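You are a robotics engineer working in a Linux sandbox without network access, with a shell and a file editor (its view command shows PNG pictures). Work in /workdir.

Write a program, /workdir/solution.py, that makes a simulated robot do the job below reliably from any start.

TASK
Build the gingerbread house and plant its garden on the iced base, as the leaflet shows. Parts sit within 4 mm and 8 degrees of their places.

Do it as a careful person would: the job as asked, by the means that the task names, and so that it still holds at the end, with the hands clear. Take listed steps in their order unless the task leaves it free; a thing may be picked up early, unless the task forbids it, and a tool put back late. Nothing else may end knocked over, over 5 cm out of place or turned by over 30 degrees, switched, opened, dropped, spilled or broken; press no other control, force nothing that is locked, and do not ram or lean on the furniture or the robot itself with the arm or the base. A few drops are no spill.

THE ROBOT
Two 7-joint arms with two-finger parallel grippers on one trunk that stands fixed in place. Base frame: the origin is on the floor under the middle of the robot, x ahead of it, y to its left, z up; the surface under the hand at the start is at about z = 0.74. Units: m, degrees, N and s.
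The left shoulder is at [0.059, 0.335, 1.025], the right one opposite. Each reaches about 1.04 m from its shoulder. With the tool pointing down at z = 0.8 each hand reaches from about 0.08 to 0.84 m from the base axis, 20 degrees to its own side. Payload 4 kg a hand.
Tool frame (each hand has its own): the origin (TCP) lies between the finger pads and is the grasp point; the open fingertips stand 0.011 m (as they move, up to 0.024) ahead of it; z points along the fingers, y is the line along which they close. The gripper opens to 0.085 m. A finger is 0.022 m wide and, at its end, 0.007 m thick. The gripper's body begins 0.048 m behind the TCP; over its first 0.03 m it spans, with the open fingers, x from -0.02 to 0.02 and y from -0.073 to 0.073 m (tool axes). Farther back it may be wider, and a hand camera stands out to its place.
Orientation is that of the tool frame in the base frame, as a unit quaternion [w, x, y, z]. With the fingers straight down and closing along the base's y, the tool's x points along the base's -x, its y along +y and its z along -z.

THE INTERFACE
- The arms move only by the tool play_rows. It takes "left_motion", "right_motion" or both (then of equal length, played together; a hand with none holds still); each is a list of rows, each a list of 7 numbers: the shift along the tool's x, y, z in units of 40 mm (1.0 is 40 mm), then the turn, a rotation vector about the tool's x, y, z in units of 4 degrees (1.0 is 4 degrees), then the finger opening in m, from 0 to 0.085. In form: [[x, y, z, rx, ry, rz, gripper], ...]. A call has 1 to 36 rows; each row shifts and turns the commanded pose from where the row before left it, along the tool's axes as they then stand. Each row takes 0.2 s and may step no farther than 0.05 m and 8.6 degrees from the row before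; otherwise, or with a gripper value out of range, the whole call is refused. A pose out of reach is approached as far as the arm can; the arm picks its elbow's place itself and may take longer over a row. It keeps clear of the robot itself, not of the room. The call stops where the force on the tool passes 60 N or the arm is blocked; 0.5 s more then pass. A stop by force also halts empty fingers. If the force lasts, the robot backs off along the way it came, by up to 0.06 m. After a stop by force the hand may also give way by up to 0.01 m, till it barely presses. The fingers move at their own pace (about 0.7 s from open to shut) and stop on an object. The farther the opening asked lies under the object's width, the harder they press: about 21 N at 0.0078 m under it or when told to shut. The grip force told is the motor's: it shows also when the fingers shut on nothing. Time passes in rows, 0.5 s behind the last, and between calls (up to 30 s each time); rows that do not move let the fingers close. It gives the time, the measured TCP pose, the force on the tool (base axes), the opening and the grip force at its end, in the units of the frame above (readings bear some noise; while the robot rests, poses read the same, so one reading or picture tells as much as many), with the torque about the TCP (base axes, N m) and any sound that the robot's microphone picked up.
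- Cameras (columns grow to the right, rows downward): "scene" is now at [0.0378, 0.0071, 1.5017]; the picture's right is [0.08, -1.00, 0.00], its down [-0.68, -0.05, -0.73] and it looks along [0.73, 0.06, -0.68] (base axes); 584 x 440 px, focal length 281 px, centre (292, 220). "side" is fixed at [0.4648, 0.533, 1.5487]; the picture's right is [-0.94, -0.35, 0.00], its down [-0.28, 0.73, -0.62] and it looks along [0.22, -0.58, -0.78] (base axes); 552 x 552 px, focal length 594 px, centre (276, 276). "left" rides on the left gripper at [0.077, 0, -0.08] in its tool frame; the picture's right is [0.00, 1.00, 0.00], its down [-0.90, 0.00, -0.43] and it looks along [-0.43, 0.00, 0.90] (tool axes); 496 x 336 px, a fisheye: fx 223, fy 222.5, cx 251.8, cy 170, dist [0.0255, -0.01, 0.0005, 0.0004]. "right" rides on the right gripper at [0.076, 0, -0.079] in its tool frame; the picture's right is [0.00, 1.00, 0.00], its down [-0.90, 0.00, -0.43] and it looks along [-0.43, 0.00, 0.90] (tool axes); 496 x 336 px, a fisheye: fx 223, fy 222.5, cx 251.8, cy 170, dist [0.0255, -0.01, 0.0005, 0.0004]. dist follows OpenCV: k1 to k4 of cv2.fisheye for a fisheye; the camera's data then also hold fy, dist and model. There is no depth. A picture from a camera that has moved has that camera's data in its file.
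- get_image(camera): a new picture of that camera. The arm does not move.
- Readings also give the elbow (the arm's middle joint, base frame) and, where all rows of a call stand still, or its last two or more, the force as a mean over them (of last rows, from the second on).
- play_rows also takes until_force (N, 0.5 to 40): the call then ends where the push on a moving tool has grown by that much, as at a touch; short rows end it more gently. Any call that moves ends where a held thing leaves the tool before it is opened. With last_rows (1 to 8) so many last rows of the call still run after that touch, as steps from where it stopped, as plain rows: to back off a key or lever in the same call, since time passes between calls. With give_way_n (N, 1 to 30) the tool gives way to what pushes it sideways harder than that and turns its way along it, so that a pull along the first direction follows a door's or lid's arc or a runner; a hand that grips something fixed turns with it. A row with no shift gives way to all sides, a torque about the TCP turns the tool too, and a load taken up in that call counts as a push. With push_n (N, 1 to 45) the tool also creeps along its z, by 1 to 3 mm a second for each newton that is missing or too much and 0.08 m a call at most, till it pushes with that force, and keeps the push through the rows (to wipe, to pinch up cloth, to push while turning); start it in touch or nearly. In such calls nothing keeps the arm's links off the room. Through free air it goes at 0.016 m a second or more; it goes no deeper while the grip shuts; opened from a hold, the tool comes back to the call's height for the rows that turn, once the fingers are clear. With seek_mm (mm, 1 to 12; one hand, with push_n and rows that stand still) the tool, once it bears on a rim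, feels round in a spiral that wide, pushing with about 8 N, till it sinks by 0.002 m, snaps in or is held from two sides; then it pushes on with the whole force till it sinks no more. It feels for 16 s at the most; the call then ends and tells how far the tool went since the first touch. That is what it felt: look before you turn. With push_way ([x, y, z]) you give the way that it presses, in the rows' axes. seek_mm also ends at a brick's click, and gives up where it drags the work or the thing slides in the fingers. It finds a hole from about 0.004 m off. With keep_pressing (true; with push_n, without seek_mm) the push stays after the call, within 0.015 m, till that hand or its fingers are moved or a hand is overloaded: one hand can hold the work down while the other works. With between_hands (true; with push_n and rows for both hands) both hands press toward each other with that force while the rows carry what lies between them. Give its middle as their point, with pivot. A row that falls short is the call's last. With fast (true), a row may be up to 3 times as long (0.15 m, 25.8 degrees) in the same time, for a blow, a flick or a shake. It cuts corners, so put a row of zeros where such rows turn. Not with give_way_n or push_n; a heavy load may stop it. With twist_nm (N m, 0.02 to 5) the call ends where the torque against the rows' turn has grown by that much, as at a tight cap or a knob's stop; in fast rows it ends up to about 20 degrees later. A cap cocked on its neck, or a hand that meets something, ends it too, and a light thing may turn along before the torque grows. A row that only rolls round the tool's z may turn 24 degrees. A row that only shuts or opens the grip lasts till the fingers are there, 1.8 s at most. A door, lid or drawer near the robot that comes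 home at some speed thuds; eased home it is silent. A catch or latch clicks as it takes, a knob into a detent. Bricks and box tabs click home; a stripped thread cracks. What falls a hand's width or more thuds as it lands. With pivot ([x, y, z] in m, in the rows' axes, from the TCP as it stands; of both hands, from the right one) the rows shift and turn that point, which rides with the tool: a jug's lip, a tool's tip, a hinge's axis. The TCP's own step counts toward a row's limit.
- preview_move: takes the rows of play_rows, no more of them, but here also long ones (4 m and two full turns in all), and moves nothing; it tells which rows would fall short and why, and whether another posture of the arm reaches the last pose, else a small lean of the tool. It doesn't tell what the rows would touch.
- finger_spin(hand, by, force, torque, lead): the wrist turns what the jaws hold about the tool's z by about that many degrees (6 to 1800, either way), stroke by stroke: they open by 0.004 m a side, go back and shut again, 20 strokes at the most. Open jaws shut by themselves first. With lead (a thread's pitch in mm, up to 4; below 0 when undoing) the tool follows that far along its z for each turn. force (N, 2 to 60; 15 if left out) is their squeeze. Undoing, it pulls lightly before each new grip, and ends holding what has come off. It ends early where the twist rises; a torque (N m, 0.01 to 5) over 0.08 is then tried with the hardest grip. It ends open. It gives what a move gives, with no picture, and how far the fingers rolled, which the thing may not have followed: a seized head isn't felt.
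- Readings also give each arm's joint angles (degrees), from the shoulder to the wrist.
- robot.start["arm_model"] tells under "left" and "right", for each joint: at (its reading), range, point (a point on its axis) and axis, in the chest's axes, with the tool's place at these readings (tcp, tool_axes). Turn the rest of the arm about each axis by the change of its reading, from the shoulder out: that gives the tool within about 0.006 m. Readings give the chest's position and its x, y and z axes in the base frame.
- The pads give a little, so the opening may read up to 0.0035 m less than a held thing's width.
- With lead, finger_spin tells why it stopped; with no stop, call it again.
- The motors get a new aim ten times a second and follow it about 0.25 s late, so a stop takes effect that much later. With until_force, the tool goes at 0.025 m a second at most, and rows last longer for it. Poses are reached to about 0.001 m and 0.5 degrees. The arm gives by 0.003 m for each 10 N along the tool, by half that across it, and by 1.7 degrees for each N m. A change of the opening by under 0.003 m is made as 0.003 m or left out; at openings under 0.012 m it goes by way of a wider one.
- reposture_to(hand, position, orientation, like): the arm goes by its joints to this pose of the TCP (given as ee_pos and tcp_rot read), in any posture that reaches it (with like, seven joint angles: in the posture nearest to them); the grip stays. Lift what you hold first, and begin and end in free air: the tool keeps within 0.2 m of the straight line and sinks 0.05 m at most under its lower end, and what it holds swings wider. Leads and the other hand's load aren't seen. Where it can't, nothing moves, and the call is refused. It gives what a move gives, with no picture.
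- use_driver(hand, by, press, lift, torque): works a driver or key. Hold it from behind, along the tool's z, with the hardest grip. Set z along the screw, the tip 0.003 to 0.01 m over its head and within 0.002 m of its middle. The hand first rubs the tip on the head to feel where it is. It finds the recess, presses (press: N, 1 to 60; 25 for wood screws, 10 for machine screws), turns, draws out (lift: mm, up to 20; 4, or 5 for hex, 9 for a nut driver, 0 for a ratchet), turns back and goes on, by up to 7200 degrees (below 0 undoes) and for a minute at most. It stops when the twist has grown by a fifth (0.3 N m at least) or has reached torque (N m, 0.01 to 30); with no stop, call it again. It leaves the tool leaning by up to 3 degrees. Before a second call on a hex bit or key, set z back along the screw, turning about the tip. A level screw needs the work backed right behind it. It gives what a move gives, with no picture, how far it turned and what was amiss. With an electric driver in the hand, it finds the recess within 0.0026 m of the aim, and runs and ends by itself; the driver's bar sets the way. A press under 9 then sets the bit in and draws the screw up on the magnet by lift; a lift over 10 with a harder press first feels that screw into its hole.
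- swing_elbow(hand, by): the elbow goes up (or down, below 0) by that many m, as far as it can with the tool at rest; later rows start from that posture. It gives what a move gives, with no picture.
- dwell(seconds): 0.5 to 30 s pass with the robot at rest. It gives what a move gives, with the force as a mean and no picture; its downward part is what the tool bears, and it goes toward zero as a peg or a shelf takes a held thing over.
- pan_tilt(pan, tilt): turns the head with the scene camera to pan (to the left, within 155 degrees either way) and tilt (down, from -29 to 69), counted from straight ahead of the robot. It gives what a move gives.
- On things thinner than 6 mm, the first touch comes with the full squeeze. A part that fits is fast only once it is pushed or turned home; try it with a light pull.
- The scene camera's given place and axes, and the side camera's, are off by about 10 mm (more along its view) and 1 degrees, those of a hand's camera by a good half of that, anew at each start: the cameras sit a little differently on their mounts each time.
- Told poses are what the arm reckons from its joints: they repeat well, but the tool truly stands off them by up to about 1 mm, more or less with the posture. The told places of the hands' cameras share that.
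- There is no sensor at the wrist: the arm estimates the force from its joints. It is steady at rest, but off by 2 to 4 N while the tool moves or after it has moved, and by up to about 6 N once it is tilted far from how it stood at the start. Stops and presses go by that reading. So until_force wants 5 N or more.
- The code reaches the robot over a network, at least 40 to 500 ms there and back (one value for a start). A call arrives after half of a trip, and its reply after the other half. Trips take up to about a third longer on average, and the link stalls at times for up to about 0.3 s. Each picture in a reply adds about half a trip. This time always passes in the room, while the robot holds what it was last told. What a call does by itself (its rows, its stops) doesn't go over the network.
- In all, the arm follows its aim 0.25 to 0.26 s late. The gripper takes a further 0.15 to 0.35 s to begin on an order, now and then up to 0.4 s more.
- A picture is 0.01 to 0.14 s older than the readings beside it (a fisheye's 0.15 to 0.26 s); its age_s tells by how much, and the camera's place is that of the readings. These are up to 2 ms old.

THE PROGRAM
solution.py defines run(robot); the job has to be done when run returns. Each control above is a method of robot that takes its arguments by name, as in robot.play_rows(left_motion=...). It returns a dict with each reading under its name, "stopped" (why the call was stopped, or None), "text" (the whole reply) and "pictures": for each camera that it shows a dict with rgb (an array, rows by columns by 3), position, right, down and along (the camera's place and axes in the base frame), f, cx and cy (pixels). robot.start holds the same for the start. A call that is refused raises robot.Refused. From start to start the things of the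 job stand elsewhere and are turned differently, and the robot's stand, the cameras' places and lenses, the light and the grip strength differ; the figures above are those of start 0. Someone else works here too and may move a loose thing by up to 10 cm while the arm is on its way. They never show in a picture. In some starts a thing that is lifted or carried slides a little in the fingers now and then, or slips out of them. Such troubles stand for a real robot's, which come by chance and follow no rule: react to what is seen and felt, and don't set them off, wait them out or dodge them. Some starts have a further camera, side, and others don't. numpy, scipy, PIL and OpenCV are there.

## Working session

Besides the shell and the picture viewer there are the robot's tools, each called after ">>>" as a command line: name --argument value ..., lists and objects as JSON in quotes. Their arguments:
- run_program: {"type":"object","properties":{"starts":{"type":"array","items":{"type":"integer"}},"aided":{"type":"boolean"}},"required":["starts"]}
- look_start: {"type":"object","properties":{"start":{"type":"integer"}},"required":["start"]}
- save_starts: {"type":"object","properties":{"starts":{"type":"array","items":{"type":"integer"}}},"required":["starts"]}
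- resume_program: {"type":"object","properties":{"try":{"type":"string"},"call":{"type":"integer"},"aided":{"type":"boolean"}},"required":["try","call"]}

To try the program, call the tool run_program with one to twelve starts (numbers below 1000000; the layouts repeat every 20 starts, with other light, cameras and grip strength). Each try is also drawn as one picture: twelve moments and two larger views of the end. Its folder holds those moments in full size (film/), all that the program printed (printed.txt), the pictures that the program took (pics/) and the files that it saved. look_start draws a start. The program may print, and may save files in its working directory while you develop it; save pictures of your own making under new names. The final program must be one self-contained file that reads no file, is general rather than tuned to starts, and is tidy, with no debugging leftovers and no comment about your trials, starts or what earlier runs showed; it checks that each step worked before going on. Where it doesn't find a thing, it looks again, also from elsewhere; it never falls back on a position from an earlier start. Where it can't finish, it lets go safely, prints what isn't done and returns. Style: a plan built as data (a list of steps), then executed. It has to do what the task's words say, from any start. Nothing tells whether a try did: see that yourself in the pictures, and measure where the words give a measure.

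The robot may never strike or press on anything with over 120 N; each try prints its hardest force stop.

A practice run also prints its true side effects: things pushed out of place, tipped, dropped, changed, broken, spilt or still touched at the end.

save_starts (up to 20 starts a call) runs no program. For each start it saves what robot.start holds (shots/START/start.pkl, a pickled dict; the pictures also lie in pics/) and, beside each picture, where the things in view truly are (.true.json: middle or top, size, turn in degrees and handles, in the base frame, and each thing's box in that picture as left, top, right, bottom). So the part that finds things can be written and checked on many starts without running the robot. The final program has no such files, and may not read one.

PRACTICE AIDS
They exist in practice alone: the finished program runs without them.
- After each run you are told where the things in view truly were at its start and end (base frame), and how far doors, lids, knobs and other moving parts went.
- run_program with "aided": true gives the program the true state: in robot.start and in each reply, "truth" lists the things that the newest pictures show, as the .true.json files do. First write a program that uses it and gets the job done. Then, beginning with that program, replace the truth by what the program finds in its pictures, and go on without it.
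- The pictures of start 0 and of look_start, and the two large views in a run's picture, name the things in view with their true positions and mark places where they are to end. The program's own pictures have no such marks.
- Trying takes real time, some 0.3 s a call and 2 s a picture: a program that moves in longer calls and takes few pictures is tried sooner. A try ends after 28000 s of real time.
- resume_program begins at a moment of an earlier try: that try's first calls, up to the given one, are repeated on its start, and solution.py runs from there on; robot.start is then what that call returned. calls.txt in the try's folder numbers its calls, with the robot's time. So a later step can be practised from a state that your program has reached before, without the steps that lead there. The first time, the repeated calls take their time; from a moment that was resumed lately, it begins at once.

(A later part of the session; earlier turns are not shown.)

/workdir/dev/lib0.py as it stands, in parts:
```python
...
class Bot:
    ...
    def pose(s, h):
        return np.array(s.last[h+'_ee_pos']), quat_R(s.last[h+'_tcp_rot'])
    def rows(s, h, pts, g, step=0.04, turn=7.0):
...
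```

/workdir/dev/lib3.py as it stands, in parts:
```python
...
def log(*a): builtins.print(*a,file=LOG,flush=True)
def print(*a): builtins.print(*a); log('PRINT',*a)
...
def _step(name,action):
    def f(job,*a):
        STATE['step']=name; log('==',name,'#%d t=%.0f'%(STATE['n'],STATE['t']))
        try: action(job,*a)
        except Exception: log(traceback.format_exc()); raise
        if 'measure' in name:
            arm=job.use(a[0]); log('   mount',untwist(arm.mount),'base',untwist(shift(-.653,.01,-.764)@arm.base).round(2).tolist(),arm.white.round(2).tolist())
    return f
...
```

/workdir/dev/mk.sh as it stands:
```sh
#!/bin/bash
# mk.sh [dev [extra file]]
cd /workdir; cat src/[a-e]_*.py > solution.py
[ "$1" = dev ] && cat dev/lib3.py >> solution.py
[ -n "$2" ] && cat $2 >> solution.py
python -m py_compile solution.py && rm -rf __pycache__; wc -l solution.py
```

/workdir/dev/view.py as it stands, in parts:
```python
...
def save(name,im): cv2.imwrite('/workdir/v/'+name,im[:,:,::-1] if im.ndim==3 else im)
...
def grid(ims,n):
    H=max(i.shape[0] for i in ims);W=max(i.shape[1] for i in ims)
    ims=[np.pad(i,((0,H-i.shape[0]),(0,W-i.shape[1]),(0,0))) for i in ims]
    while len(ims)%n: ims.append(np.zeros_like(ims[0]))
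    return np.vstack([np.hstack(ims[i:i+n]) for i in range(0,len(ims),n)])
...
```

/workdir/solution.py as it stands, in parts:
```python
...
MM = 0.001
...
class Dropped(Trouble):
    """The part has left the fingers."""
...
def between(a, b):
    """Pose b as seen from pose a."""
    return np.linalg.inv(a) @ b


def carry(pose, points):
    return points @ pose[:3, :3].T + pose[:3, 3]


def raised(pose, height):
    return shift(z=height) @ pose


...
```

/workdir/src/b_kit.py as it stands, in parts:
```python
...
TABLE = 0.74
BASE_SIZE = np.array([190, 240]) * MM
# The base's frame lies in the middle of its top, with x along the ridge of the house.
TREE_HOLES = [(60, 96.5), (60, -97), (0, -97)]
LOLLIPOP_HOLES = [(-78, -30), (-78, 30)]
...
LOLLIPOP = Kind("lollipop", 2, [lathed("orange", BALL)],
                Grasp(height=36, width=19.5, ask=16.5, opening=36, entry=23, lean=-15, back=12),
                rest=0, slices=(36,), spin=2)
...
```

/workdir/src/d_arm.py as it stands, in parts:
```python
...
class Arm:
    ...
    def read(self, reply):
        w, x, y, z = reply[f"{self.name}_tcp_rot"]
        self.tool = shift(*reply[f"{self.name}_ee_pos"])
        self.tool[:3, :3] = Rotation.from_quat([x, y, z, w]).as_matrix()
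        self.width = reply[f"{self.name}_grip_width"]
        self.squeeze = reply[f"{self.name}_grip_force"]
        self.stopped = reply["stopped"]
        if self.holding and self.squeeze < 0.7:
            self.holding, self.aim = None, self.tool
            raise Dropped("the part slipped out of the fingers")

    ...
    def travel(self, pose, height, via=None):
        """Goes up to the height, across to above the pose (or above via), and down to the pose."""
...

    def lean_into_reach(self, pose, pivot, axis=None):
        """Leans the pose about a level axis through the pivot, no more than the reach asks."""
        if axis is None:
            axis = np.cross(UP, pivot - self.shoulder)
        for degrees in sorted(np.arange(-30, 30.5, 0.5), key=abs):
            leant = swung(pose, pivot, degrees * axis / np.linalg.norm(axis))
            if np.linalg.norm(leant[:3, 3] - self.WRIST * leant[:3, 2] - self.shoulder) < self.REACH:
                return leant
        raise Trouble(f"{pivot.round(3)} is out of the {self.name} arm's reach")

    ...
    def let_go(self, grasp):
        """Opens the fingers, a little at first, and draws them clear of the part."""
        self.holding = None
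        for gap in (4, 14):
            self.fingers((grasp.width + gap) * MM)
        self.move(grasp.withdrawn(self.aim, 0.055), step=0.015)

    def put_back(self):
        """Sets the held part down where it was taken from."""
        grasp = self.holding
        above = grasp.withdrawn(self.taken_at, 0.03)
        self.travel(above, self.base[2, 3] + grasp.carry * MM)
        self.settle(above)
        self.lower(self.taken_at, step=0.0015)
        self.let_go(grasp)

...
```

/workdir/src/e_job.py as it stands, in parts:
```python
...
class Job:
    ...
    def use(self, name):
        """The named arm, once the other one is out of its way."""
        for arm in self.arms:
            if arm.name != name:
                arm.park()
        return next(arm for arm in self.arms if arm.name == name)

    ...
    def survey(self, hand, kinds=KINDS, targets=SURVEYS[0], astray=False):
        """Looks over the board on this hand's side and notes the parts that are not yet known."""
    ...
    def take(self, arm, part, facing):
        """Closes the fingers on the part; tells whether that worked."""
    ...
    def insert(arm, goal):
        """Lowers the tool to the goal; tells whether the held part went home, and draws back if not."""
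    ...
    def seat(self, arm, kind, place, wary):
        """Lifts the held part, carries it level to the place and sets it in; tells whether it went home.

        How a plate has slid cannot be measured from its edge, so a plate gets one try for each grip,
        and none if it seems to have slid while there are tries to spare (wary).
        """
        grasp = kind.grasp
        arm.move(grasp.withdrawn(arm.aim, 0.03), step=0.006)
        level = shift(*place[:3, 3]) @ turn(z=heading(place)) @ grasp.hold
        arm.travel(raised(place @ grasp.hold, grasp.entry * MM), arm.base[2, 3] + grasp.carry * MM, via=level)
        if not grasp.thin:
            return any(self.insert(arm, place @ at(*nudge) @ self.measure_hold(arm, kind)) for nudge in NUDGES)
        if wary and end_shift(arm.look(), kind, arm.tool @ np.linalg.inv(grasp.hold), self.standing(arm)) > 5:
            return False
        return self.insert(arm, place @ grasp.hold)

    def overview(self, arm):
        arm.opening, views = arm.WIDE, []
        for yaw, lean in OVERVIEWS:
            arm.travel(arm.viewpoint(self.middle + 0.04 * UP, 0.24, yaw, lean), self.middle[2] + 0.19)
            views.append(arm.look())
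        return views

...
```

>>> run_program --starts '[136,140,141,142,143,144,145,146,147,148,149]'

```text
start 136: the program ran to its end; ended at 659 s after 423 calls; force stops 0; side effects: none; picture: runs/044_start136/film.png
truly, at the start (base frame, m): gingerbread wall middle [0.723, 0.235, 0.773], turned -90.0 degrees; gingerbread gable middle [0.793, 0.235, 0.792], turned -90.0 degrees; gingerbread roof middle [0.648, 0.235, 0.759], turned 0.0 degrees; gingerbread wall middle [0.723, -0.255, 0.773], turned -90.0 degrees; gingerbread gable middle [0.793, -0.255, 0.792], turned -90.0 degrees; gingerbread roof middle [0.648, -0.255, 0.759], turned 0.0 degrees; peppermint stick middle [0.799, -0.01, 0.764], turned 0.0 degrees; sugar tree middle [0.568, 0.155, 0.78], turned -90.0 degrees; sugar tree middle [0.568, 0.251, 0.78], turned -90.0 degrees; sugar tree middle [0.568, -0.25, 0.78], turned -90.0 degrees; orange lollipop middle [0.568, 0.203, 0.78], turned -90.0 degrees; orange lollipop middle [0.568, -0.31, 0.78], turned -90.0 degrees; red toadstool middle [0.568, 0.299, 0.771], turned -90.0 degrees; red toadstool middle [0.568, -0.19, 0.771], turned -90.0 degrees; iced base middle [0.653, -0.01, 0.759], turned -90.0 degrees; green work board middle [0.683, -0.01, 0.752], turned -90.0 degrees
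truly, at the end (base frame, m): gingerbread wall middle [0.653, 0.029, 0.789], turned 180.0 degrees; gingerbread gable middle [0.613, -0.01, 0.808], turned -90.0 degrees; gingerbread roof middle [0.653, 0.024, 0.842], turned 89.0 degrees; gingerbread wall middle [0.653, -0.051, 0.789], turned 0.0 degrees; gingerbread gable middle [0.694, -0.011, 0.808], turned -90.0 degrees; gingerbread roof middle [0.654, -0.046, 0.842], turned -91.0 degrees; peppermint stick middle [0.799, -0.011, 0.764], turned 0.0 degrees; sugar tree middle [0.568, 0.155, 0.78], turned -90.0 degrees; sugar tree middle [0.568, 0.251, 0.78], turned -90.0 degrees; sugar tree middle [0.568, -0.25, 0.78], turned -90.0 degrees; orange lollipop middle [0.568, 0.203, 0.78], turned -90.0 degrees; orange lollipop middle [0.568, -0.31, 0.78], turned -90.0 degrees; red toadstool middle [0.568, 0.299, 0.771], turned -90.0 degrees; red toadstool middle [0.568, -0.19, 0.771], turned -90.0 degrees
Stopped at 'peppermint stick on the ridge': the right arm did not get to [ 0.645 -0.011  0.898]. Not done: peppermint stick on the ridge; first tree; second tree; third tree; right lollipop; left lollipop; left toadstool; right toadstool; check the whole; take the hands away.

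start 140: the program ran to its end; ended at 1138 s after 793 calls; force stops 0; side effects: none; picture: runs/044_start140/film.png
truly, at the start (base frame, m): gingerbread wall middle [0.723, 0.235, 0.773], turned -90.0 degrees; gingerbread gable middle [0.793, 0.235, 0.792], turned -90.0 degrees; gingerbread roof middle [0.648, 0.235, 0.759], turned 0.0 degrees; gingerbread wall middle [0.723, -0.255, 0.773], turned -90.0 degrees; gingerbread gable middle [0.793, -0.255, 0.792], turned -90.0 degrees; gingerbread roof middle [0.648, -0.255, 0.759], turned 0.0 degrees; peppermint stick middle [0.799, -0.01, 0.764], turned 0.0 degrees; sugar tree middle [0.568, 0.155, 0.78], turned -90.0 degrees; sugar tree middle [0.568, 0.251, 0.78], turned -90.0 degrees; sugar tree middle [0.568, -0.25, 0.78], turned -90.0 degrees; orange lollipop middle [0.568, 0.203, 0.78], turned -90.0 degrees; orange lollipop middle [0.568, -0.31, 0.78], turned -90.0 degrees; red toadstool middle [0.568, 0.299, 0.771], turned -90.0 degrees; red toadstool middle [0.568, -0.19, 0.771], turned -90.0 degrees; iced base middle [0.653, -0.01, 0.759], turned -90.0 degrees; green work board middle [0.683, -0.01, 0.752], turned -90.0 degrees
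truly, at the end (base frame, m): gingerbread wall middle [0.653, 0.03, 0.789], turned 180.0 degrees; gingerbread gable middle [0.613, -0.01, 0.808], turned -90.0 degrees; gingerbread roof middle [0.653, 0.025, 0.842], turned 90.0 degrees; gingerbread wall middle [0.653, -0.05, 0.789], turned 0.0 degrees; gingerbread gable middle [0.693, -0.01, 0.808], turned -90.0 degrees; gingerbread roof middle [0.653, -0.045, 0.842], turned -90.0 degrees; peppermint stick middle [0.653, -0.01, 0.858], turned -90.0 degrees; sugar tree middle [0.653, -0.107, 0.78], turned -90.0 degrees; sugar tree middle [0.713, 0.087, 0.78], turned -90.0 degrees; sugar tree middle [0.712, -0.106, 0.78], turned -90.0 degrees; orange lollipop middle [0.575, 0.02, 0.78], turned -180.0 degrees; orange lollipop middle [0.574, -0.04, 0.78], turned 0.0 degrees; red toadstool middle [0.632, 0.087, 0.771], turned -90.0 degrees; red toadstool middle [0.583, -0.1, 0.771], turned -90.0 degrees
The house is built and the garden planted.

start 141: the program ran to its end; ended at 1278 s after 793 calls; force stops 0; side effects: none; picture: runs/044_start141/film.png
truly, at the start (base frame, m): gingerbread wall middle [0.723, 0.235, 0.773], turned -90.0 degrees; gingerbread gable middle [0.793, 0.235, 0.792], turned -90.0 degrees; gingerbread roof middle [0.648, 0.235, 0.759], turned 0.0 degrees; gingerbread wall middle [0.723, -0.255, 0.773], turned -90.0 degrees; gingerbread gable middle [0.793, -0.255, 0.792], turned -90.0 degrees; gingerbread roof middle [0.648, -0.255, 0.759], turned 0.0 degrees; peppermint stick middle [0.799, -0.01, 0.764], turned 0.0 degrees; sugar tree middle [0.568, 0.155, 0.78], turned -90.0 degrees; sugar tree middle [0.568, 0.251, 0.78], turned -90.0 degrees; sugar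 tree middle [0.568, -0.25, 0.78], turned -90.0 degrees; orange lollipop middle [0.568, 0.203, 0.78], turned -90.0 degrees; orange lollipop middle [0.568, -0.31, 0.78], turned -90.0 degrees; red toadstool middle [0.568, 0.299, 0.771], turned -90.0 degrees; red toadstool middle [0.568, -0.19, 0.771], turned -90.0 degrees; iced base middle [0.653, -0.01, 0.759], turned -90.0 degrees; green work board middle [0.683, -0.01, 0.752], turned -90.0 degrees
truly, at the end (base frame, m): gingerbread wall middle [0.653, 0.03, 0.789], turned 180.0 degrees; gingerbread gable middle [0.613, -0.009, 0.808], turned -90.0 degrees; gingerbread roof middle [0.652, 0.025, 0.842], turned 90.0 degrees; gingerbread wall middle [0.653, -0.05, 0.789], turned 0.0 degrees; gingerbread gable middle [0.693, -0.01, 0.808], turned -90.0 degrees; gingerbread roof middle [0.652, -0.045, 0.842], turned -90.0 degrees; peppermint stick middle [0.652, -0.01, 0.859], turned -90.0 degrees; sugar tree middle [0.653, -0.108, 0.78], turned -90.0 degrees; sugar tree middle [0.713, 0.086, 0.78], turned -90.0 degrees; sugar tree middle [0.713, -0.107, 0.78], turned -90.0 degrees; orange lollipop middle [0.575, 0.02, 0.78], turned -180.0 degrees; orange lollipop middle [0.575, -0.04, 0.78], turned 0.0 degrees; red toadstool middle [0.633, 0.087, 0.771], turned -90.0 degrees; red toadstool middle [0.583, -0.1, 0.771], turned -90.0 degrees
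The house is built and the garden planted.

start 142: the program ran to its end; ended at 1250 s after 801 calls; force stops 0; side effects: none; picture: runs/044_start142/film.png
truly, at the start (base frame, m): gingerbread wall middle [0.723, 0.235, 0.773], turned -90.0 degrees; gingerbread gable middle [0.793, 0.235, 0.792], turned -90.0 degrees; gingerbread roof middle [0.648, 0.235, 0.759], turned 0.0 degrees; gingerbread wall middle [0.723, -0.255, 0.773], turned -90.0 degrees; gingerbread gable middle [0.793, -0.255, 0.792], turned -90.0 degrees; gingerbread roof middle [0.648, -0.255, 0.759], turned 0.0 degrees; peppermint stick middle [0.799, -0.01, 0.764], turned 0.0 degrees; sugar tree middle [0.568, 0.155, 0.78], turned -90.0 degrees; sugar tree middle [0.568, 0.251, 0.78], turned -90.0 degrees; sugar tree middle [0.568, -0.25, 0.78], turned -90.0 degrees; orange lollipop middle [0.568, 0.203, 0.78], turned -90.0 degrees; orange lollipop middle [0.568, -0.31, 0.78], turned -90.0 degrees; red toadstool middle [0.568, 0.299, 0.771], turned -90.0 degrees; red toadstool middle [0.568, -0.19, 0.771], turned -90.0 degrees; iced base middle [0.653, -0.01, 0.759], turned -90.0 degrees; green work board middle [0.683, -0.01, 0.752], turned -90.0 degrees
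truly, at the end (base frame, m): gingerbread wall middle [0.653, 0.03, 0.789], turned -180.0 degrees; gingerbread gable middle [0.613, -0.01, 0.808], turned -90.0 degrees; gingerbread roof middle [0.652, 0.025, 0.842], turned 90.0 degrees; gingerbread wall middle [0.652, -0.05, 0.789], turned 0.0 degrees; gingerbread gable middle [0.693, -0.01, 0.808], turned -90.0 degrees; gingerbread roof middle [0.653, -0.045, 0.842], turned -90.0 degrees; peppermint stick middle [0.652, -0.01, 0.858], turned -90.0 degrees; sugar tree middle [0.652, -0.108, 0.78], turned -90.0 degrees; sugar tree middle [0.712, 0.087, 0.78], turned -82.0 degrees; sugar tree middle [0.712, -0.107, 0.78], turned -98.0 degrees; orange lollipop middle [0.574, 0.019, 0.78], turned 180.0 degrees; orange lollipop middle [0.575, -0.04, 0.78], turned 0.0 degrees; red toadstool middle [0.633, 0.087, 0.771], turned -90.0 degrees; red toadstool middle [0.583, -0.1, 0.771], turned -90.0 degrees
The house is built and the garden planted.

start 143: the program ran to its end; ended at 1256 s after 790 calls; force stops 0; side effects: none; picture: runs/044_start143/film.png
truly, at the start (base frame, m): gingerbread wall middle [0.723, 0.235, 0.773], turned -90.0 degrees; gingerbread gable middle [0.793, 0.235, 0.792], turned -90.0 degrees; gingerbread roof middle [0.648, 0.235, 0.759], turned 0.0 degrees; gingerbread wall middle [0.723, -0.255, 0.773], turned -90.0 degrees; gingerbread gable middle [0.793, -0.255, 0.792], turned -90.0 degrees; gingerbread roof middle [0.648, -0.255, 0.759], turned 0.0 degrees; peppermint stick middle [0.799, -0.01, 0.764], turned 0.0 degrees; sugar tree middle [0.568, 0.155, 0.78], turned -90.0 degrees; sugar tree middle [0.568, 0.251, 0.78], turned -90.0 degrees; sugar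 tree middle [0.568, -0.25, 0.78], turned -90.0 degrees; orange lollipop middle [0.568, 0.203, 0.78], turned -90.0 degrees; orange lollipop middle [0.568, -0.31, 0.78], turned -90.0 degrees; red toadstool middle [0.568, 0.299, 0.771], turned -90.0 degrees; red toadstool middle [0.568, -0.19, 0.771], turned -90.0 degrees; iced base middle [0.653, -0.01, 0.759], turned -90.0 degrees; green work board middle [0.683, -0.01, 0.752], turned -90.0 degrees
truly, at the end (base frame, m): gingerbread wall middle [0.653, 0.03, 0.789], turned 179.0 degrees; gingerbread gable middle [0.613, -0.009, 0.808], turned -90.0 degrees; gingerbread roof middle [0.652, 0.025, 0.842], turned 89.0 degrees; gingerbread wall middle [0.653, -0.05, 0.789], turned -1.0 degrees; gingerbread gable middle [0.693, -0.011, 0.808], turned -90.0 degrees; gingerbread roof middle [0.654, -0.045, 0.842], turned -91.0 degrees; peppermint stick middle [0.652, -0.01, 0.859], turned -91.0 degrees; sugar tree middle [0.653, -0.107, 0.78], turned -90.0 degrees; sugar tree middle [0.713, 0.087, 0.78], turned -90.0 degrees; sugar tree middle [0.713, -0.107, 0.78], turned -90.0 degrees; orange lollipop middle [0.574, 0.02, 0.78], turned 172.0 degrees; orange lollipop middle [0.575, -0.04, 0.78], turned 0.0 degrees; red toadstool middle [0.632, 0.086, 0.771], turned -90.0 degrees; red toadstool middle [0.583, -0.1, 0.771], turned -90.0 degrees
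The house is built and the garden planted.

start 144: the program ran to its end; ended at 1250 s after 821 calls; force stops 0; side effects: none; picture: runs/044_start144/film.png
truly, at the start (base frame, m): gingerbread wall middle [0.723, 0.235, 0.773], turned -90.0 degrees; gingerbread gable middle [0.793, 0.235, 0.792], turned -90.0 degrees; gingerbread roof middle [0.648, 0.235, 0.759], turned 0.0 degrees; gingerbread wall middle [0.723, -0.255, 0.773], turned -90.0 degrees; gingerbread gable middle [0.793, -0.255, 0.792], turned -90.0 degrees; gingerbread roof middle [0.648, -0.255, 0.759], turned 0.0 degrees; peppermint stick middle [0.799, -0.01, 0.764], turned 0.0 degrees; sugar tree middle [0.568, 0.155, 0.78], turned -90.0 degrees; sugar tree middle [0.568, 0.251, 0.78], turned -90.0 degrees; sugar tree middle [0.568, -0.25, 0.78], turned -90.0 degrees; orange lollipop middle [0.568, 0.203, 0.78], turned -90.0 degrees; orange lollipop middle [0.568, -0.31, 0.78], turned -90.0 degrees; red toadstool middle [0.568, 0.299, 0.771], turned -90.0 degrees; red toadstool middle [0.568, -0.19, 0.771], turned -90.0 degrees; iced base middle [0.653, -0.01, 0.759], turned -90.0 degrees
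truly, at the end (base frame, m): gingerbread wall middle [0.652, 0.03, 0.789], turned 179.0 degrees; gingerbread gable middle [0.612, -0.009, 0.808], turned -90.0 degrees; gingerbread roof middle [0.652, 0.026, 0.842], turned 89.0 degrees; gingerbread wall middle [0.652, -0.049, 0.789], turned 0.0 degrees; gingerbread gable middle [0.693, -0.01, 0.808], turned -90.0 degrees; gingerbread roof middle [0.653, -0.044, 0.842], turned -91.0 degrees; peppermint stick middle [0.653, -0.009, 0.859], turned -91.0 degrees; sugar tree middle [0.653, -0.106, 0.78], turned -90.0 degrees; sugar tree middle [0.712, 0.086, 0.78], turned -90.0 degrees; sugar tree middle [0.713, -0.107, 0.78], turned -90.0 degrees; orange lollipop middle [0.574, 0.021, 0.78], turned -180.0 degrees; orange lollipop middle [0.575, -0.039, 0.78], turned 0.0 degrees; red toadstool middle [0.633, 0.087, 0.771], turned -90.0 degrees; red toadstool middle [0.583, -0.1, 0.771], turned -90.0 degrees
The house is built and the garden planted.

start 145: the program ran to its end; ended at 1165 s after 801 calls; force stops 0; side effects: none; picture: runs/044_start145/film.png
truly, at the start (base frame, m): gingerbread wall middle [0.723, 0.235, 0.773], turned -90.0 degrees; gingerbread gable middle [0.793, 0.235, 0.792], turned -90.0 degrees; gingerbread roof middle [0.648, 0.235, 0.759], turned 0.0 degrees; gingerbread wall middle [0.723, -0.255, 0.773], turned -90.0 degrees; gingerbread gable middle [0.793, -0.255, 0.792], turned -90.0 degrees; gingerbread roof middle [0.648, -0.255, 0.759], turned 0.0 degrees; peppermint stick middle [0.799, -0.01, 0.764], turned 0.0 degrees; sugar tree middle [0.568, 0.155, 0.78], turned -90.0 degrees; sugar tree middle [0.568, 0.251, 0.78], turned -90.0 degrees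; sugar tree middle [0.568, -0.25, 0.78], turned -90.0 degrees; orange lollipop middle [0.568, 0.203, 0.78], turned -90.0 degrees; orange lollipop middle [0.568, -0.31, 0.78], turned -90.0 degrees; red toadstool middle [0.568, 0.299, 0.771], turned -90.0 degrees; red toadstool middle [0.568, -0.19, 0.771], turned -90.0 degrees; iced base middle [0.653, -0.01, 0.759], turned -90.0 degrees; green work board middle [0.683, -0.01, 0.752], turned -90.0 degrees
truly, at the end (base frame, m): gingerbread wall middle [0.653, 0.03, 0.789], turned 179.0 degrees; gingerbread gable middle [0.613, -0.009, 0.808], turned -90.0 degrees; gingerbread roof middle [0.653, 0.025, 0.842], turned 89.0 degrees; gingerbread wall middle [0.653, -0.05, 0.789], turned -1.0 degrees; gingerbread gable middle [0.693, -0.01, 0.808], turned -90.0 degrees; gingerbread roof middle [0.654, -0.045, 0.842], turned -91.0 degrees; peppermint stick middle [0.654, -0.01, 0.859], turned -91.0 degrees; sugar tree middle [0.653, -0.107, 0.78], turned -90.0 degrees; sugar tree middle [0.713, 0.087, 0.78], turned -90.0 degrees; sugar tree middle [0.714, -0.107, 0.78], turned -90.0 degrees; orange lollipop middle [0.575, 0.02, 0.78], turned 180.0 degrees; orange lollipop middle [0.575, -0.041, 0.78], turned 0.0 degrees; red toadstool middle [0.633, 0.086, 0.771], turned -90.0 degrees; red toadstool middle [0.583, -0.1, 0.771], turned -90.0 degrees
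The house is built and the garden planted.

start 146: the program ran to its end; ended at 1341 s after 887 calls; force stops 0; side effects: none; picture: runs/044_start146/film.png
truly, at the start (base frame, m): gingerbread wall middle [0.723, 0.235, 0.773], turned -90.0 degrees; gingerbread gable middle [0.793, 0.235, 0.792], turned -90.0 degrees; gingerbread roof middle [0.648, 0.235, 0.759], turned 0.0 degrees; gingerbread wall middle [0.723, -0.255, 0.773], turned -90.0 degrees; gingerbread gable middle [0.793, -0.255, 0.792], turned -90.0 degrees; gingerbread roof middle [0.648, -0.255, 0.759], turned 0.0 degrees; peppermint stick middle [0.799, -0.01, 0.764], turned 0.0 degrees; sugar tree middle [0.568, 0.155, 0.78], turned -90.0 degrees; sugar tree middle [0.568, 0.251, 0.78], turned -90.0 degrees; sugar tree middle [0.568, -0.25, 0.78], turned -90.0 degrees; orange lollipop middle [0.568, 0.203, 0.78], turned -90.0 degrees; orange lollipop middle [0.568, -0.31, 0.78], turned -90.0 degrees; red toadstool middle [0.568, 0.299, 0.771], turned -90.0 degrees; red toadstool middle [0.568, -0.19, 0.771], turned -90.0 degrees; iced base middle [0.653, -0.01, 0.759], turned -90.0 degrees; green work board middle [0.683, -0.01, 0.752], turned -90.0 degrees
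truly, at the end (base frame, m): gingerbread wall middle [0.653, 0.03, 0.789], turned 180.0 degrees; gingerbread gable middle [0.613, -0.01, 0.808], turned -90.0 degrees; gingerbread roof middle [0.653, 0.025, 0.842], turned 90.0 degrees; gingerbread wall middle [0.653, -0.05, 0.789], turned 0.0 degrees; gingerbread gable middle [0.693, -0.01, 0.808], turned -90.0 degrees; gingerbread roof middle [0.652, -0.045, 0.842], turned -90.0 degrees; peppermint stick middle [0.652, -0.01, 0.858], turned -90.0 degrees; sugar tree middle [0.653, -0.107, 0.78], turned -90.0 degrees; sugar tree middle [0.712, 0.087, 0.78], turned -90.0 degrees; sugar tree middle [0.713, -0.107, 0.78], turned -90.0 degrees; orange lollipop middle [0.574, 0.02, 0.78], turned -180.0 degrees; orange lollipop middle [0.575, -0.04, 0.78], turned 0.0 degrees; red toadstool middle [0.633, 0.087, 0.771], turned -90.0 degrees; red toadstool middle [0.582, -0.1, 0.771], turned -90.0 degrees
The house is built and the garden planted.

start 147: the program ran to its end; ended at 1273 s after 795 calls; force stops 0; side effects: none; picture: runs/044_start147/film.png
truly, at the start (base frame, m): gingerbread wall middle [0.723, 0.235, 0.773], turned -90.0 degrees; gingerbread gable middle [0.793, 0.235, 0.792], turned -90.0 degrees; gingerbread roof middle [0.648, 0.235, 0.759], turned 0.0 degrees; gingerbread wall middle [0.723, -0.255, 0.773], turned -90.0 degrees; gingerbread gable middle [0.793, -0.255, 0.792], turned -90.0 degrees; gingerbread roof middle [0.648, -0.255, 0.759], turned 0.0 degrees; peppermint stick middle [0.799, -0.01, 0.764], turned 0.0 degrees; sugar tree middle [0.568, 0.155, 0.78], turned -90.0 degrees; sugar tree middle [0.568, 0.251, 0.78], turned -90.0 degrees; sugar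 tree middle [0.568, -0.25, 0.78], turned -90.0 degrees; orange lollipop middle [0.568, 0.203, 0.78], turned -90.0 degrees; orange lollipop middle [0.568, -0.31, 0.78], turned -90.0 degrees; red toadstool middle [0.568, 0.299, 0.771], turned -90.0 degrees; red toadstool middle [0.568, -0.19, 0.771], turned -90.0 degrees; iced base middle [0.653, -0.01, 0.759], turned -90.0 degrees; green work board middle [0.683, -0.01, 0.752], turned -90.0 degrees
truly, at the end (base frame, m): gingerbread wall middle [0.652, 0.03, 0.789], turned -180.0 degrees; gingerbread gable middle [0.612, -0.01, 0.808], turned -90.0 degrees; gingerbread roof middle [0.653, 0.025, 0.842], turned 90.0 degrees; gingerbread wall middle [0.652, -0.05, 0.789], turned 0.0 degrees; gingerbread gable middle [0.693, -0.01, 0.808], turned -90.0 degrees; gingerbread roof middle [0.652, -0.045, 0.842], turned -90.0 degrees; peppermint stick middle [0.652, -0.01, 0.858], turned -90.0 degrees; sugar tree middle [0.652, -0.107, 0.78], turned -90.0 degrees; sugar tree middle [0.712, 0.086, 0.78], turned -90.0 degrees; sugar tree middle [0.712, -0.108, 0.78], turned -90.0 degrees; orange lollipop middle [0.575, 0.02, 0.78], turned -173.0 degrees; orange lollipop middle [0.574, -0.04, 0.78], turned -7.0 degrees; red toadstool middle [0.633, 0.087, 0.771], turned -90.0 degrees; red toadstool middle [0.582, -0.101, 0.771], turned -90.0 degrees
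The house is built and the garden planted.

start 148: the program ran to its end; ended at 1222 s after 744 calls; force stops 0; side effects: none; picture: runs/044_start148/film.png
truly, at the start (base frame, m): gingerbread wall middle [0.723, 0.235, 0.773], turned -90.0 degrees; gingerbread gable middle [0.793, 0.235, 0.792], turned -90.0 degrees; gingerbread roof middle [0.648, 0.235, 0.759], turned 0.0 degrees; gingerbread wall middle [0.723, -0.255, 0.773], turned -90.0 degrees; gingerbread gable middle [0.793, -0.255, 0.792], turned -90.0 degrees; gingerbread roof middle [0.648, -0.255, 0.759], turned 0.0 degrees; peppermint stick middle [0.799, -0.01, 0.764], turned 0.0 degrees; sugar tree middle [0.568, 0.155, 0.78], turned -90.0 degrees; sugar tree middle [0.568, 0.251, 0.78], turned -90.0 degrees; sugar tree middle [0.568, -0.25, 0.78], turned -90.0 degrees; orange lollipop middle [0.568, 0.203, 0.78], turned -90.0 degrees; orange lollipop middle [0.568, -0.31, 0.78], turned -90.0 degrees; red toadstool middle [0.568, 0.299, 0.771], turned -90.0 degrees; red toadstool middle [0.568, -0.19, 0.771], turned -90.0 degrees; iced base middle [0.653, -0.01, 0.759], turned -90.0 degrees; green work board middle [0.683, -0.01, 0.752], turned -90.0 degrees
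truly, at the end (base frame, m): gingerbread wall middle [0.653, 0.03, 0.789], turned -180.0 degrees; gingerbread gable middle [0.614, -0.01, 0.808], turned -90.0 degrees; gingerbread roof middle [0.653, 0.025, 0.842], turned 90.0 degrees; gingerbread wall middle [0.653, -0.05, 0.789], turned 0.0 degrees; gingerbread gable middle [0.693, -0.01, 0.808], turned -90.0 degrees; gingerbread roof middle [0.653, -0.045, 0.842], turned -90.0 degrees; peppermint stick middle [0.653, -0.01, 0.858], turned -90.0 degrees; sugar tree middle [0.713, 0.087, 0.78], turned -90.0 degrees; sugar tree middle [0.663, 0.134, 0.757], turned -167.0 degrees; sugar tree middle [0.713, -0.108, 0.78], turned -90.0 degrees; orange lollipop middle [0.568, 0.203, 0.78], turned -90.0 degrees; orange lollipop middle [0.568, -0.31, 0.78], turned -90.0 degrees; red toadstool middle [0.568, 0.299, 0.771], turned -90.0 degrees; red toadstool middle [0.568, -0.19, 0.771], turned -90.0 degrees
The tree slipped out of the fingers; looking for it.
Stopped at 'third tree': no tree is to be found within the right arm's reach. Not done: third tree; right lollipop; left lollipop; left toadstool; right toadstool; check the whole; take the hands away.

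start 149: the program ran to its end; ended at 1065 s after 771 calls; force stops 0; side effects: none; picture: runs/044_start149/film.png
truly, at the start (base frame, m): gingerbread wall middle [0.723, 0.235, 0.773], turned -90.0 degrees; gingerbread gable middle [0.793, 0.235, 0.792], turned -90.0 degrees; gingerbread roof middle [0.648, 0.235, 0.759], turned 0.0 degrees; gingerbread wall middle [0.723, -0.255, 0.773], turned -90.0 degrees; gingerbread gable middle [0.793, -0.255, 0.792], turned -90.0 degrees; gingerbread roof middle [0.648, -0.255, 0.759], turned 0.0 degrees; peppermint stick middle [0.799, -0.01, 0.764], turned 0.0 degrees; sugar tree middle [0.568, 0.155, 0.78], turned -90.0 degrees; sugar tree middle [0.568, 0.251, 0.78], turned -90.0 degrees; sugar tree middle [0.568, -0.25, 0.78], turned -90.0 degrees; orange lollipop middle [0.568, 0.203, 0.78], turned -90.0 degrees; orange lollipop middle [0.568, -0.31, 0.78], turned -90.0 degrees; red toadstool middle [0.568, 0.299, 0.771], turned -90.0 degrees; red toadstool middle [0.568, -0.19, 0.771], turned -90.0 degrees; iced base middle [0.653, -0.01, 0.759], turned -90.0 degrees; green work board middle [0.683, -0.01, 0.752], turned -90.0 degrees
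truly, at the end (base frame, m): gingerbread wall middle [0.653, 0.03, 0.789], turned 180.0 degrees; gingerbread gable middle [0.612, -0.01, 0.808], turned -90.0 degrees; gingerbread roof middle [0.653, 0.025, 0.842], turned 90.0 degrees; gingerbread wall middle [0.652, -0.05, 0.789], turned 0.0 degrees; gingerbread gable middle [0.692, -0.01, 0.808], turned -90.0 degrees; gingerbread roof middle [0.652, -0.045, 0.842], turned -90.0 degrees; peppermint stick middle [0.652, -0.01, 0.858], turned -90.0 degrees; sugar tree middle [0.652, -0.107, 0.78], turned -90.0 degrees; sugar tree middle [0.713, 0.086, 0.78], turned -90.0 degrees; sugar tree middle [0.712, -0.107, 0.78], turned -90.0 degrees; orange lollipop middle [0.575, 0.02, 0.78], turned 180.0 degrees; orange lollipop middle [0.575, -0.04, 0.78], turned 0.0 degrees; red toadstool middle [0.633, 0.087, 0.771], turned -90.0 degrees; red toadstool middle [0.583, -0.1, 0.771], turned -90.0 degrees
The house is built and the garden planted.
```

```bash
cd /workdir; tail -32 runs/044_start136/calls.txt | tr '\n' ';'; echo; ls runs/044_start148/pics/*.png | tail -34 | xargs -n1 basename | tr '\n' ' '; sed -n '640,675p' runs/044_start148/calls.txt | tr '\n' ';'
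```

```text
392 614.1 s dwell;393 614.4 s get_image;394 616.6 s play_rows;395 617.9 s dwell;396 618.2 s get_image;397 620.0 s play_rows;398 621.3 s dwell;399 621.6 s get_image;400 624.5 s play_rows;401 625.8 s dwell;402 626.8 s play_rows;403 628.1 s dwell;404 629.1 s play_rows;405 630.4 s dwell;406 631.4 s play_rows;407 632.7 s dwell;408 635.8 s play_rows;409 637.1 s dwell;410 638.4 s dwell;411 638.7 s get_image;412 640.0 s play_rows;413 641.2 s dwell;414 642.2 s play_rows;415 643.5 s dwell;416 645.1 s play_rows;417 646.4 s dwell;418 648.2 s play_rows;419 649.8 s play_rows;420 650.8 s play_rows;421 652.8 s play_rows;422 655.0 s play_rows;423 659.0 s play_rows;
661_right.png 665_left.png 668_left.png 671_left.png 674_left.png 677_left.png 680_left.png 683_left.png 686_left.png 689_left.png 695_right.png 698_right.png 710_right.png 724_right.png 739_right.png 742_right.png 746_right.png 749_right.png 752_right.png 755_right.png 758_right.png 761_right.png 764_right.png 768_right.png 771_right.png 775_left.png 778_left.png 781_left.png 784_left.png 787_left.png 790_left.png 793_left.png 796_left.png 799_left.png 640 1060.2 s play_rows;641 1061.5 s dwell;642 1061.9 s get_image;643 1063.5 s play_rows;644 1064.9 s dwell;645 1065.9 s play_rows;646 1067.3 s dwell;647 1068.4 s play_rows;648 1069.7 s dwell;649 1070.7 s play_rows;650 1072.1 s dwell;651 1075.2 s play_rows;652 1076.6 s dwell;653 1077.9 s dwell;654 1078.3 s get_image;655 1079.5 s play_rows;656 1080.9 s dwell;657 1082.0 s play_rows;658 1083.3 s dwell;659 1084.3 s play_rows;660 1085.7 s dwell;661 1086.8 s play_rows;662 1088.1 s dwell;663 1090.1 s play_rows;664 1091.5 s dwell;665 1093.4 s play_rows;666 1097.0 s play_rows;667 1098.3 s dwell;668 1098.7 s get_image;669 1100.2 s dwell;670 1101.2 s play_rows;671 1102.6 s dwell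;672 1103.8 s play_rows;673 1105.2 s dwell;674 1113.2 s play_rows;675 1119.1 s play_rows;
```

```bash
cd /workdir && sed -n '676,715p' runs/044_start148/calls.txt | sed 's/play_rows/P/;s/dwell/d/;s/get_image/I/;s/ s / /' | tr '\n' ';'; cat > dev/x4.py <<'E'

def run(robot):
    def show(r): print(r['time'],r['right_ee_pos'],r['right_tcp_rot'],r['right_ft_force'],r['right_grip_width'],r['right_grip_force'],r['stopped'],[l for l in r['text'].split('\n') if 'reach' in l or 'sound' in l or 'hear' in l])
    show(robot.start); show(robot.dwell(seconds=.5)); show(robot.dwell(seconds=.5))
E
dev/mk.sh x dev/x4.py;  python - <<'E'
import sys; sys.path.insert(0,'dev')
from view import *
import glob,cv2
ims=[cv2.imread(f'runs/044_start148/pics/{n}.png')[...,::-1] for n in ('695_right','698_right','710_right','724_right','739_right','742_right')]
save('a.png',grid(ims,3))
E
```

```text
676 1120.5 d;677 1121.9 P;678 1123.4 P;679 1125.1 P;680 1126.7 P;681 1128.1 d;682 1128.5 I;683 1130.4 P;684 1131.8 d;685 1132.2 I;686 1140.5 P;687 1141.9 P;688 1143.3 d;689 1143.7 I;690 1145.8 P;691 1147.1 d;692 1147.5 I;693 1150.0 P;694 1151.4 d;695 1151.7 I;696 1154.0 P;697 1155.4 d;698 1155.7 I;699 1158.0 P;700 1159.3 d;701 1159.7 I;702 1162.3 P;703 1163.7 d;704 1164.0 I;705 1166.1 P;706 1167.4 d;707 1167.7 I;708 1170.5 P;709 1171.9 d;710 1172.2 I;711 1174.6 P;712 1176.0 d;713 1176.3 I;714 1179.3 P;715 1182.3 P;1091 solution.py
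```

>>> resume_program --try "044_start136" --call 419

```text
start 136: the program ran to its end; ended at 653 s after 2 calls; force stops 0; side effects: none; picture: runs/045_start136/film.png
truly, at the start (base frame, m): gingerbread wall middle [0.723, 0.235, 0.773], turned -90.0 degrees; gingerbread gable middle [0.793, 0.235, 0.792], turned -90.0 degrees; gingerbread roof middle [0.648, 0.235, 0.759], turned 0.0 degrees; gingerbread wall middle [0.723, -0.255, 0.773], turned -90.0 degrees; gingerbread gable middle [0.793, -0.255, 0.792], turned -90.0 degrees; gingerbread roof middle [0.648, -0.255, 0.759], turned 0.0 degrees; peppermint stick middle [0.799, -0.01, 0.764], turned 0.0 degrees; sugar tree middle [0.568, 0.155, 0.78], turned -90.0 degrees; sugar tree middle [0.568, 0.251, 0.78], turned -90.0 degrees; sugar tree middle [0.568, -0.25, 0.78], turned -90.0 degrees; orange lollipop middle [0.568, 0.203, 0.78], turned -90.0 degrees; orange lollipop middle [0.568, -0.31, 0.78], turned -90.0 degrees; red toadstool middle [0.568, 0.299, 0.771], turned -90.0 degrees; red toadstool middle [0.568, -0.19, 0.771], turned -90.0 degrees; iced base middle [0.653, -0.01, 0.759], turned -90.0 degrees; green work board middle [0.683, -0.01, 0.752], turned -90.0 degrees
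truly, at the end (base frame, m): gingerbread wall middle [0.653, 0.029, 0.789], turned 180.0 degrees; gingerbread gable middle [0.613, -0.01, 0.808], turned -90.0 degrees; gingerbread roof middle [0.653, 0.024, 0.842], turned 89.0 degrees; gingerbread wall middle [0.653, -0.051, 0.789], turned 0.0 degrees; gingerbread gable middle [0.694, -0.011, 0.808], turned -90.0 degrees; gingerbread roof middle [0.654, -0.046, 0.842], turned -91.0 degrees; peppermint stick middle [0.799, -0.011, 0.764], turned 0.0 degrees; sugar tree middle [0.568, 0.155, 0.78], turned -90.0 degrees; sugar tree middle [0.568, 0.251, 0.78], turned -90.0 degrees; sugar tree middle [0.568, -0.25, 0.78], turned -90.0 degrees; orange lollipop middle [0.568, 0.203, 0.78], turned -90.0 degrees; orange lollipop middle [0.568, -0.31, 0.78], turned -90.0 degrees; red toadstool middle [0.568, 0.299, 0.771], turned -90.0 degrees; red toadstool middle [0.568, -0.19, 0.771], turned -90.0 degrees; green work board middle [0.683, -0.01, 0.752], turned -90.0 degrees; iced base middle [0.653, -0.01, 0.759], turned -90.0 degrees
649.8 [0.7817, -0.0222, 0.9024] [-0.097, 0.676, 0.701, 0.205] [-0.2, 0.6, 0.1] 0.0097 1.8 stopped in row 3 (right hand): the held thing left the tool; the commanded pose is now the measured one []
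651.1 [0.7817, -0.0223, 0.9022] [-0.097, 0.677, 0.7, 0.205] [-0.2, 0.4, -0.6] 0.0079 0.1 None []
652.4 [0.7817, -0.0223, 0.9022] [-0.097, 0.677, 0.7, 0.205] [0.0, 0.6, -0.3] 0.0079 0.0 None []
```

View /workdir/v/a.png

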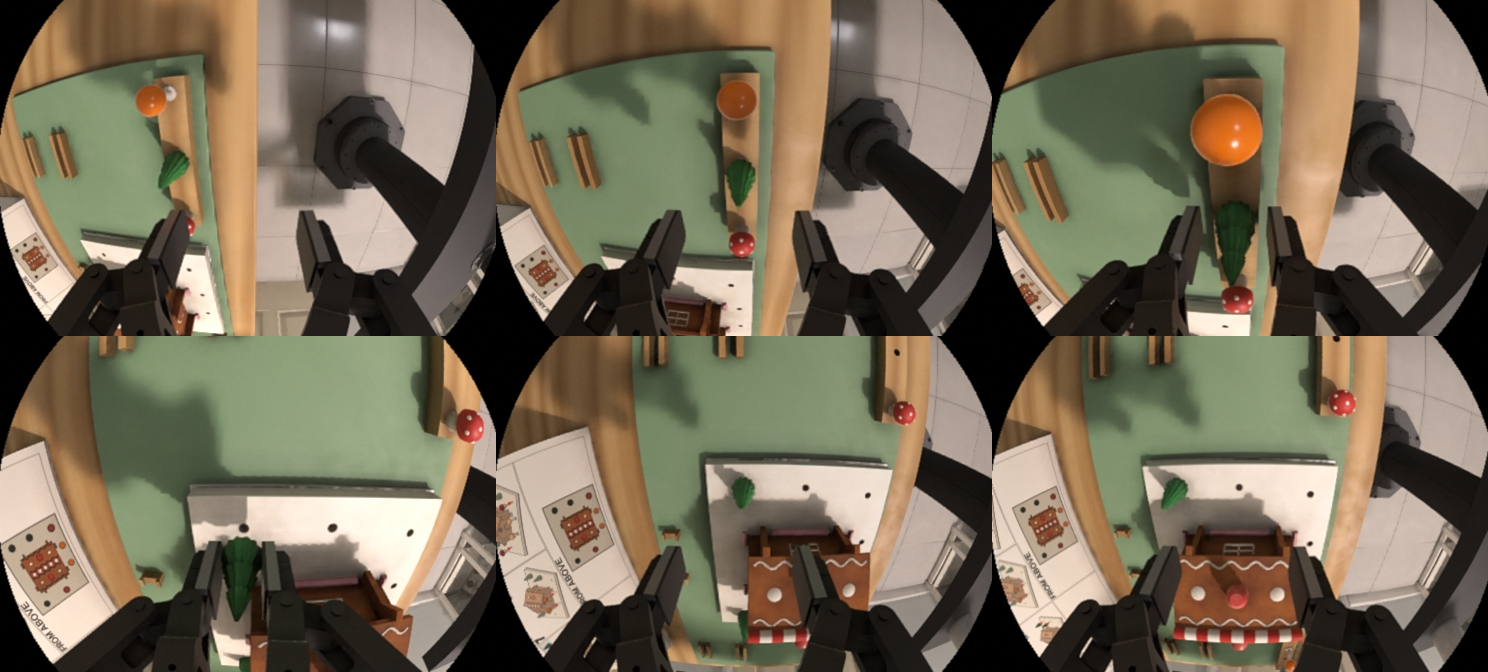

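```bash
cd /workdir && python - <<'E'
def sub(f,a,b):
    s=open(f).read(); assert s.count(a)==1,(f,a); open(f,'w').write(s.replace(a,b))
sub('src/d_arm.py','''        if self.holding and self.squeeze < 0.7:''','''        if self.holding and (self.squeeze < 0.7 or "left the tool" in (self.stopped or "")):''')
sub('src/d_arm.py','''    def lean_into_reach(''','''    def bring(self, pose, via=None):
        """Carries the held part to the pose, lower if the way does not lead over the house."""
        way = carry(np.linalg.inv(self.base), np.linspace(self.aim[:3, 3], pose[:3, 3]))
        over_house = np.all(np.abs(way[:, :2]) < HOUSE_SIZE / 2, 1).any()
        self.travel(pose, self.base[2, 3] + (self.holding.carry - (0 if over_house else 55)) * MM, via)

    def lean_into_reach(''')
sub('src/d_arm.py','''        self.travel(above, self.base[2, 3] + grasp.carry * MM)''','''        self.bring(above)''')
sub('src/e_job.py','''        arm.travel(raised(place @ grasp.hold, grasp.entry * MM), arm.base[2, 3] + grasp.carry * MM, via=level)''','''        arm.bring(raised(place @ grasp.hold, grasp.entry * MM), via=level)''')
sub('src/b_kit.py','''BASE_SIZE = np.array([190, 240]) * MM
''','''BASE_SIZE = np.array([190, 240]) * MM
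HOUSE_SIZE = np.array([150, 170]) * MM  # with room for the fingers
''')
E
dev/mk.sh; cp solution.py dev/sol_v4.py
cat > dev/inj4.py <<'E'


# ======== injection: every peg is dropped on its way; no recovery; then look round
import os
_rng=np.random.default_rng(int.from_bytes(os.urandom(4),'little')); _play=Arm.play; _D=dict(armed=False)
def play(s,rows,**k):
    if _D['armed'] and s.holding:
        r=_D['row']; _D['row']-=len(rows)
        if r<len(rows):
            _D['armed']=False; rows=[list(x) for x in rows[:r+3]]
            for x in rows[r:]: x[6]=s.opening+0.012
            try: _play(s,rows+[[0]*6+[s.opening+0.012]]*2,**k)
            finally: log('    INJECT drop near',(between(s.base,s.tool)[:3,3]*1000).round(0))
            s.holding=None; s.aim=s.tool; raise Dropped('x')
    return _play(s,rows,**k)
Arm.play=play
def drop(s,hand,kind,place,facing):
    arm=s.use(hand); part=max([p for p in s.waiting if p.kind is kind],key=lambda p:p.pose[1,3]*arm.side); s.waiting.remove(part)
    if not s.take(arm,part,facing): return
    _D['armed']=True; _D['row']=int(_rng.integers(2,18 if kind is LOLLIPOP else 12))
    try: s.seat(arm,kind,arm.base@place,False)
    except Dropped: pass
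    arm.let_go(kind.grasp)
def round_(s):
    for h in ('right','left'):
        s.survey(h,[]); s.overview(s.use(h))
    r=s.robot.get_image(camera='scene')
    T={}
    for p in SHOTS[-15:]:
        t=p['truth']; 
        for x in (t['things'] if isinstance(t,dict) else t):
            if any(w in x['name'] for w in ('tree','lolli','toad')): T[(x['name'],)+tuple(np.round(x['centre'],2))]=x
    for x in T.values(): log('TRUE',{k:v for k,v in x.items() if k not in ('box',)})
PLAN=[(p[0],_step(p[0],drop),*p[2:]) if any(w in p[0] for w in ('tree','lolli','toad')) else p for p in PLAN[:-2]]+[('round',_step('round',round_))]
E
dev/mk.sh dev dev/inj4.py
```

```text
1094 solution.py
1201 solution.py
```

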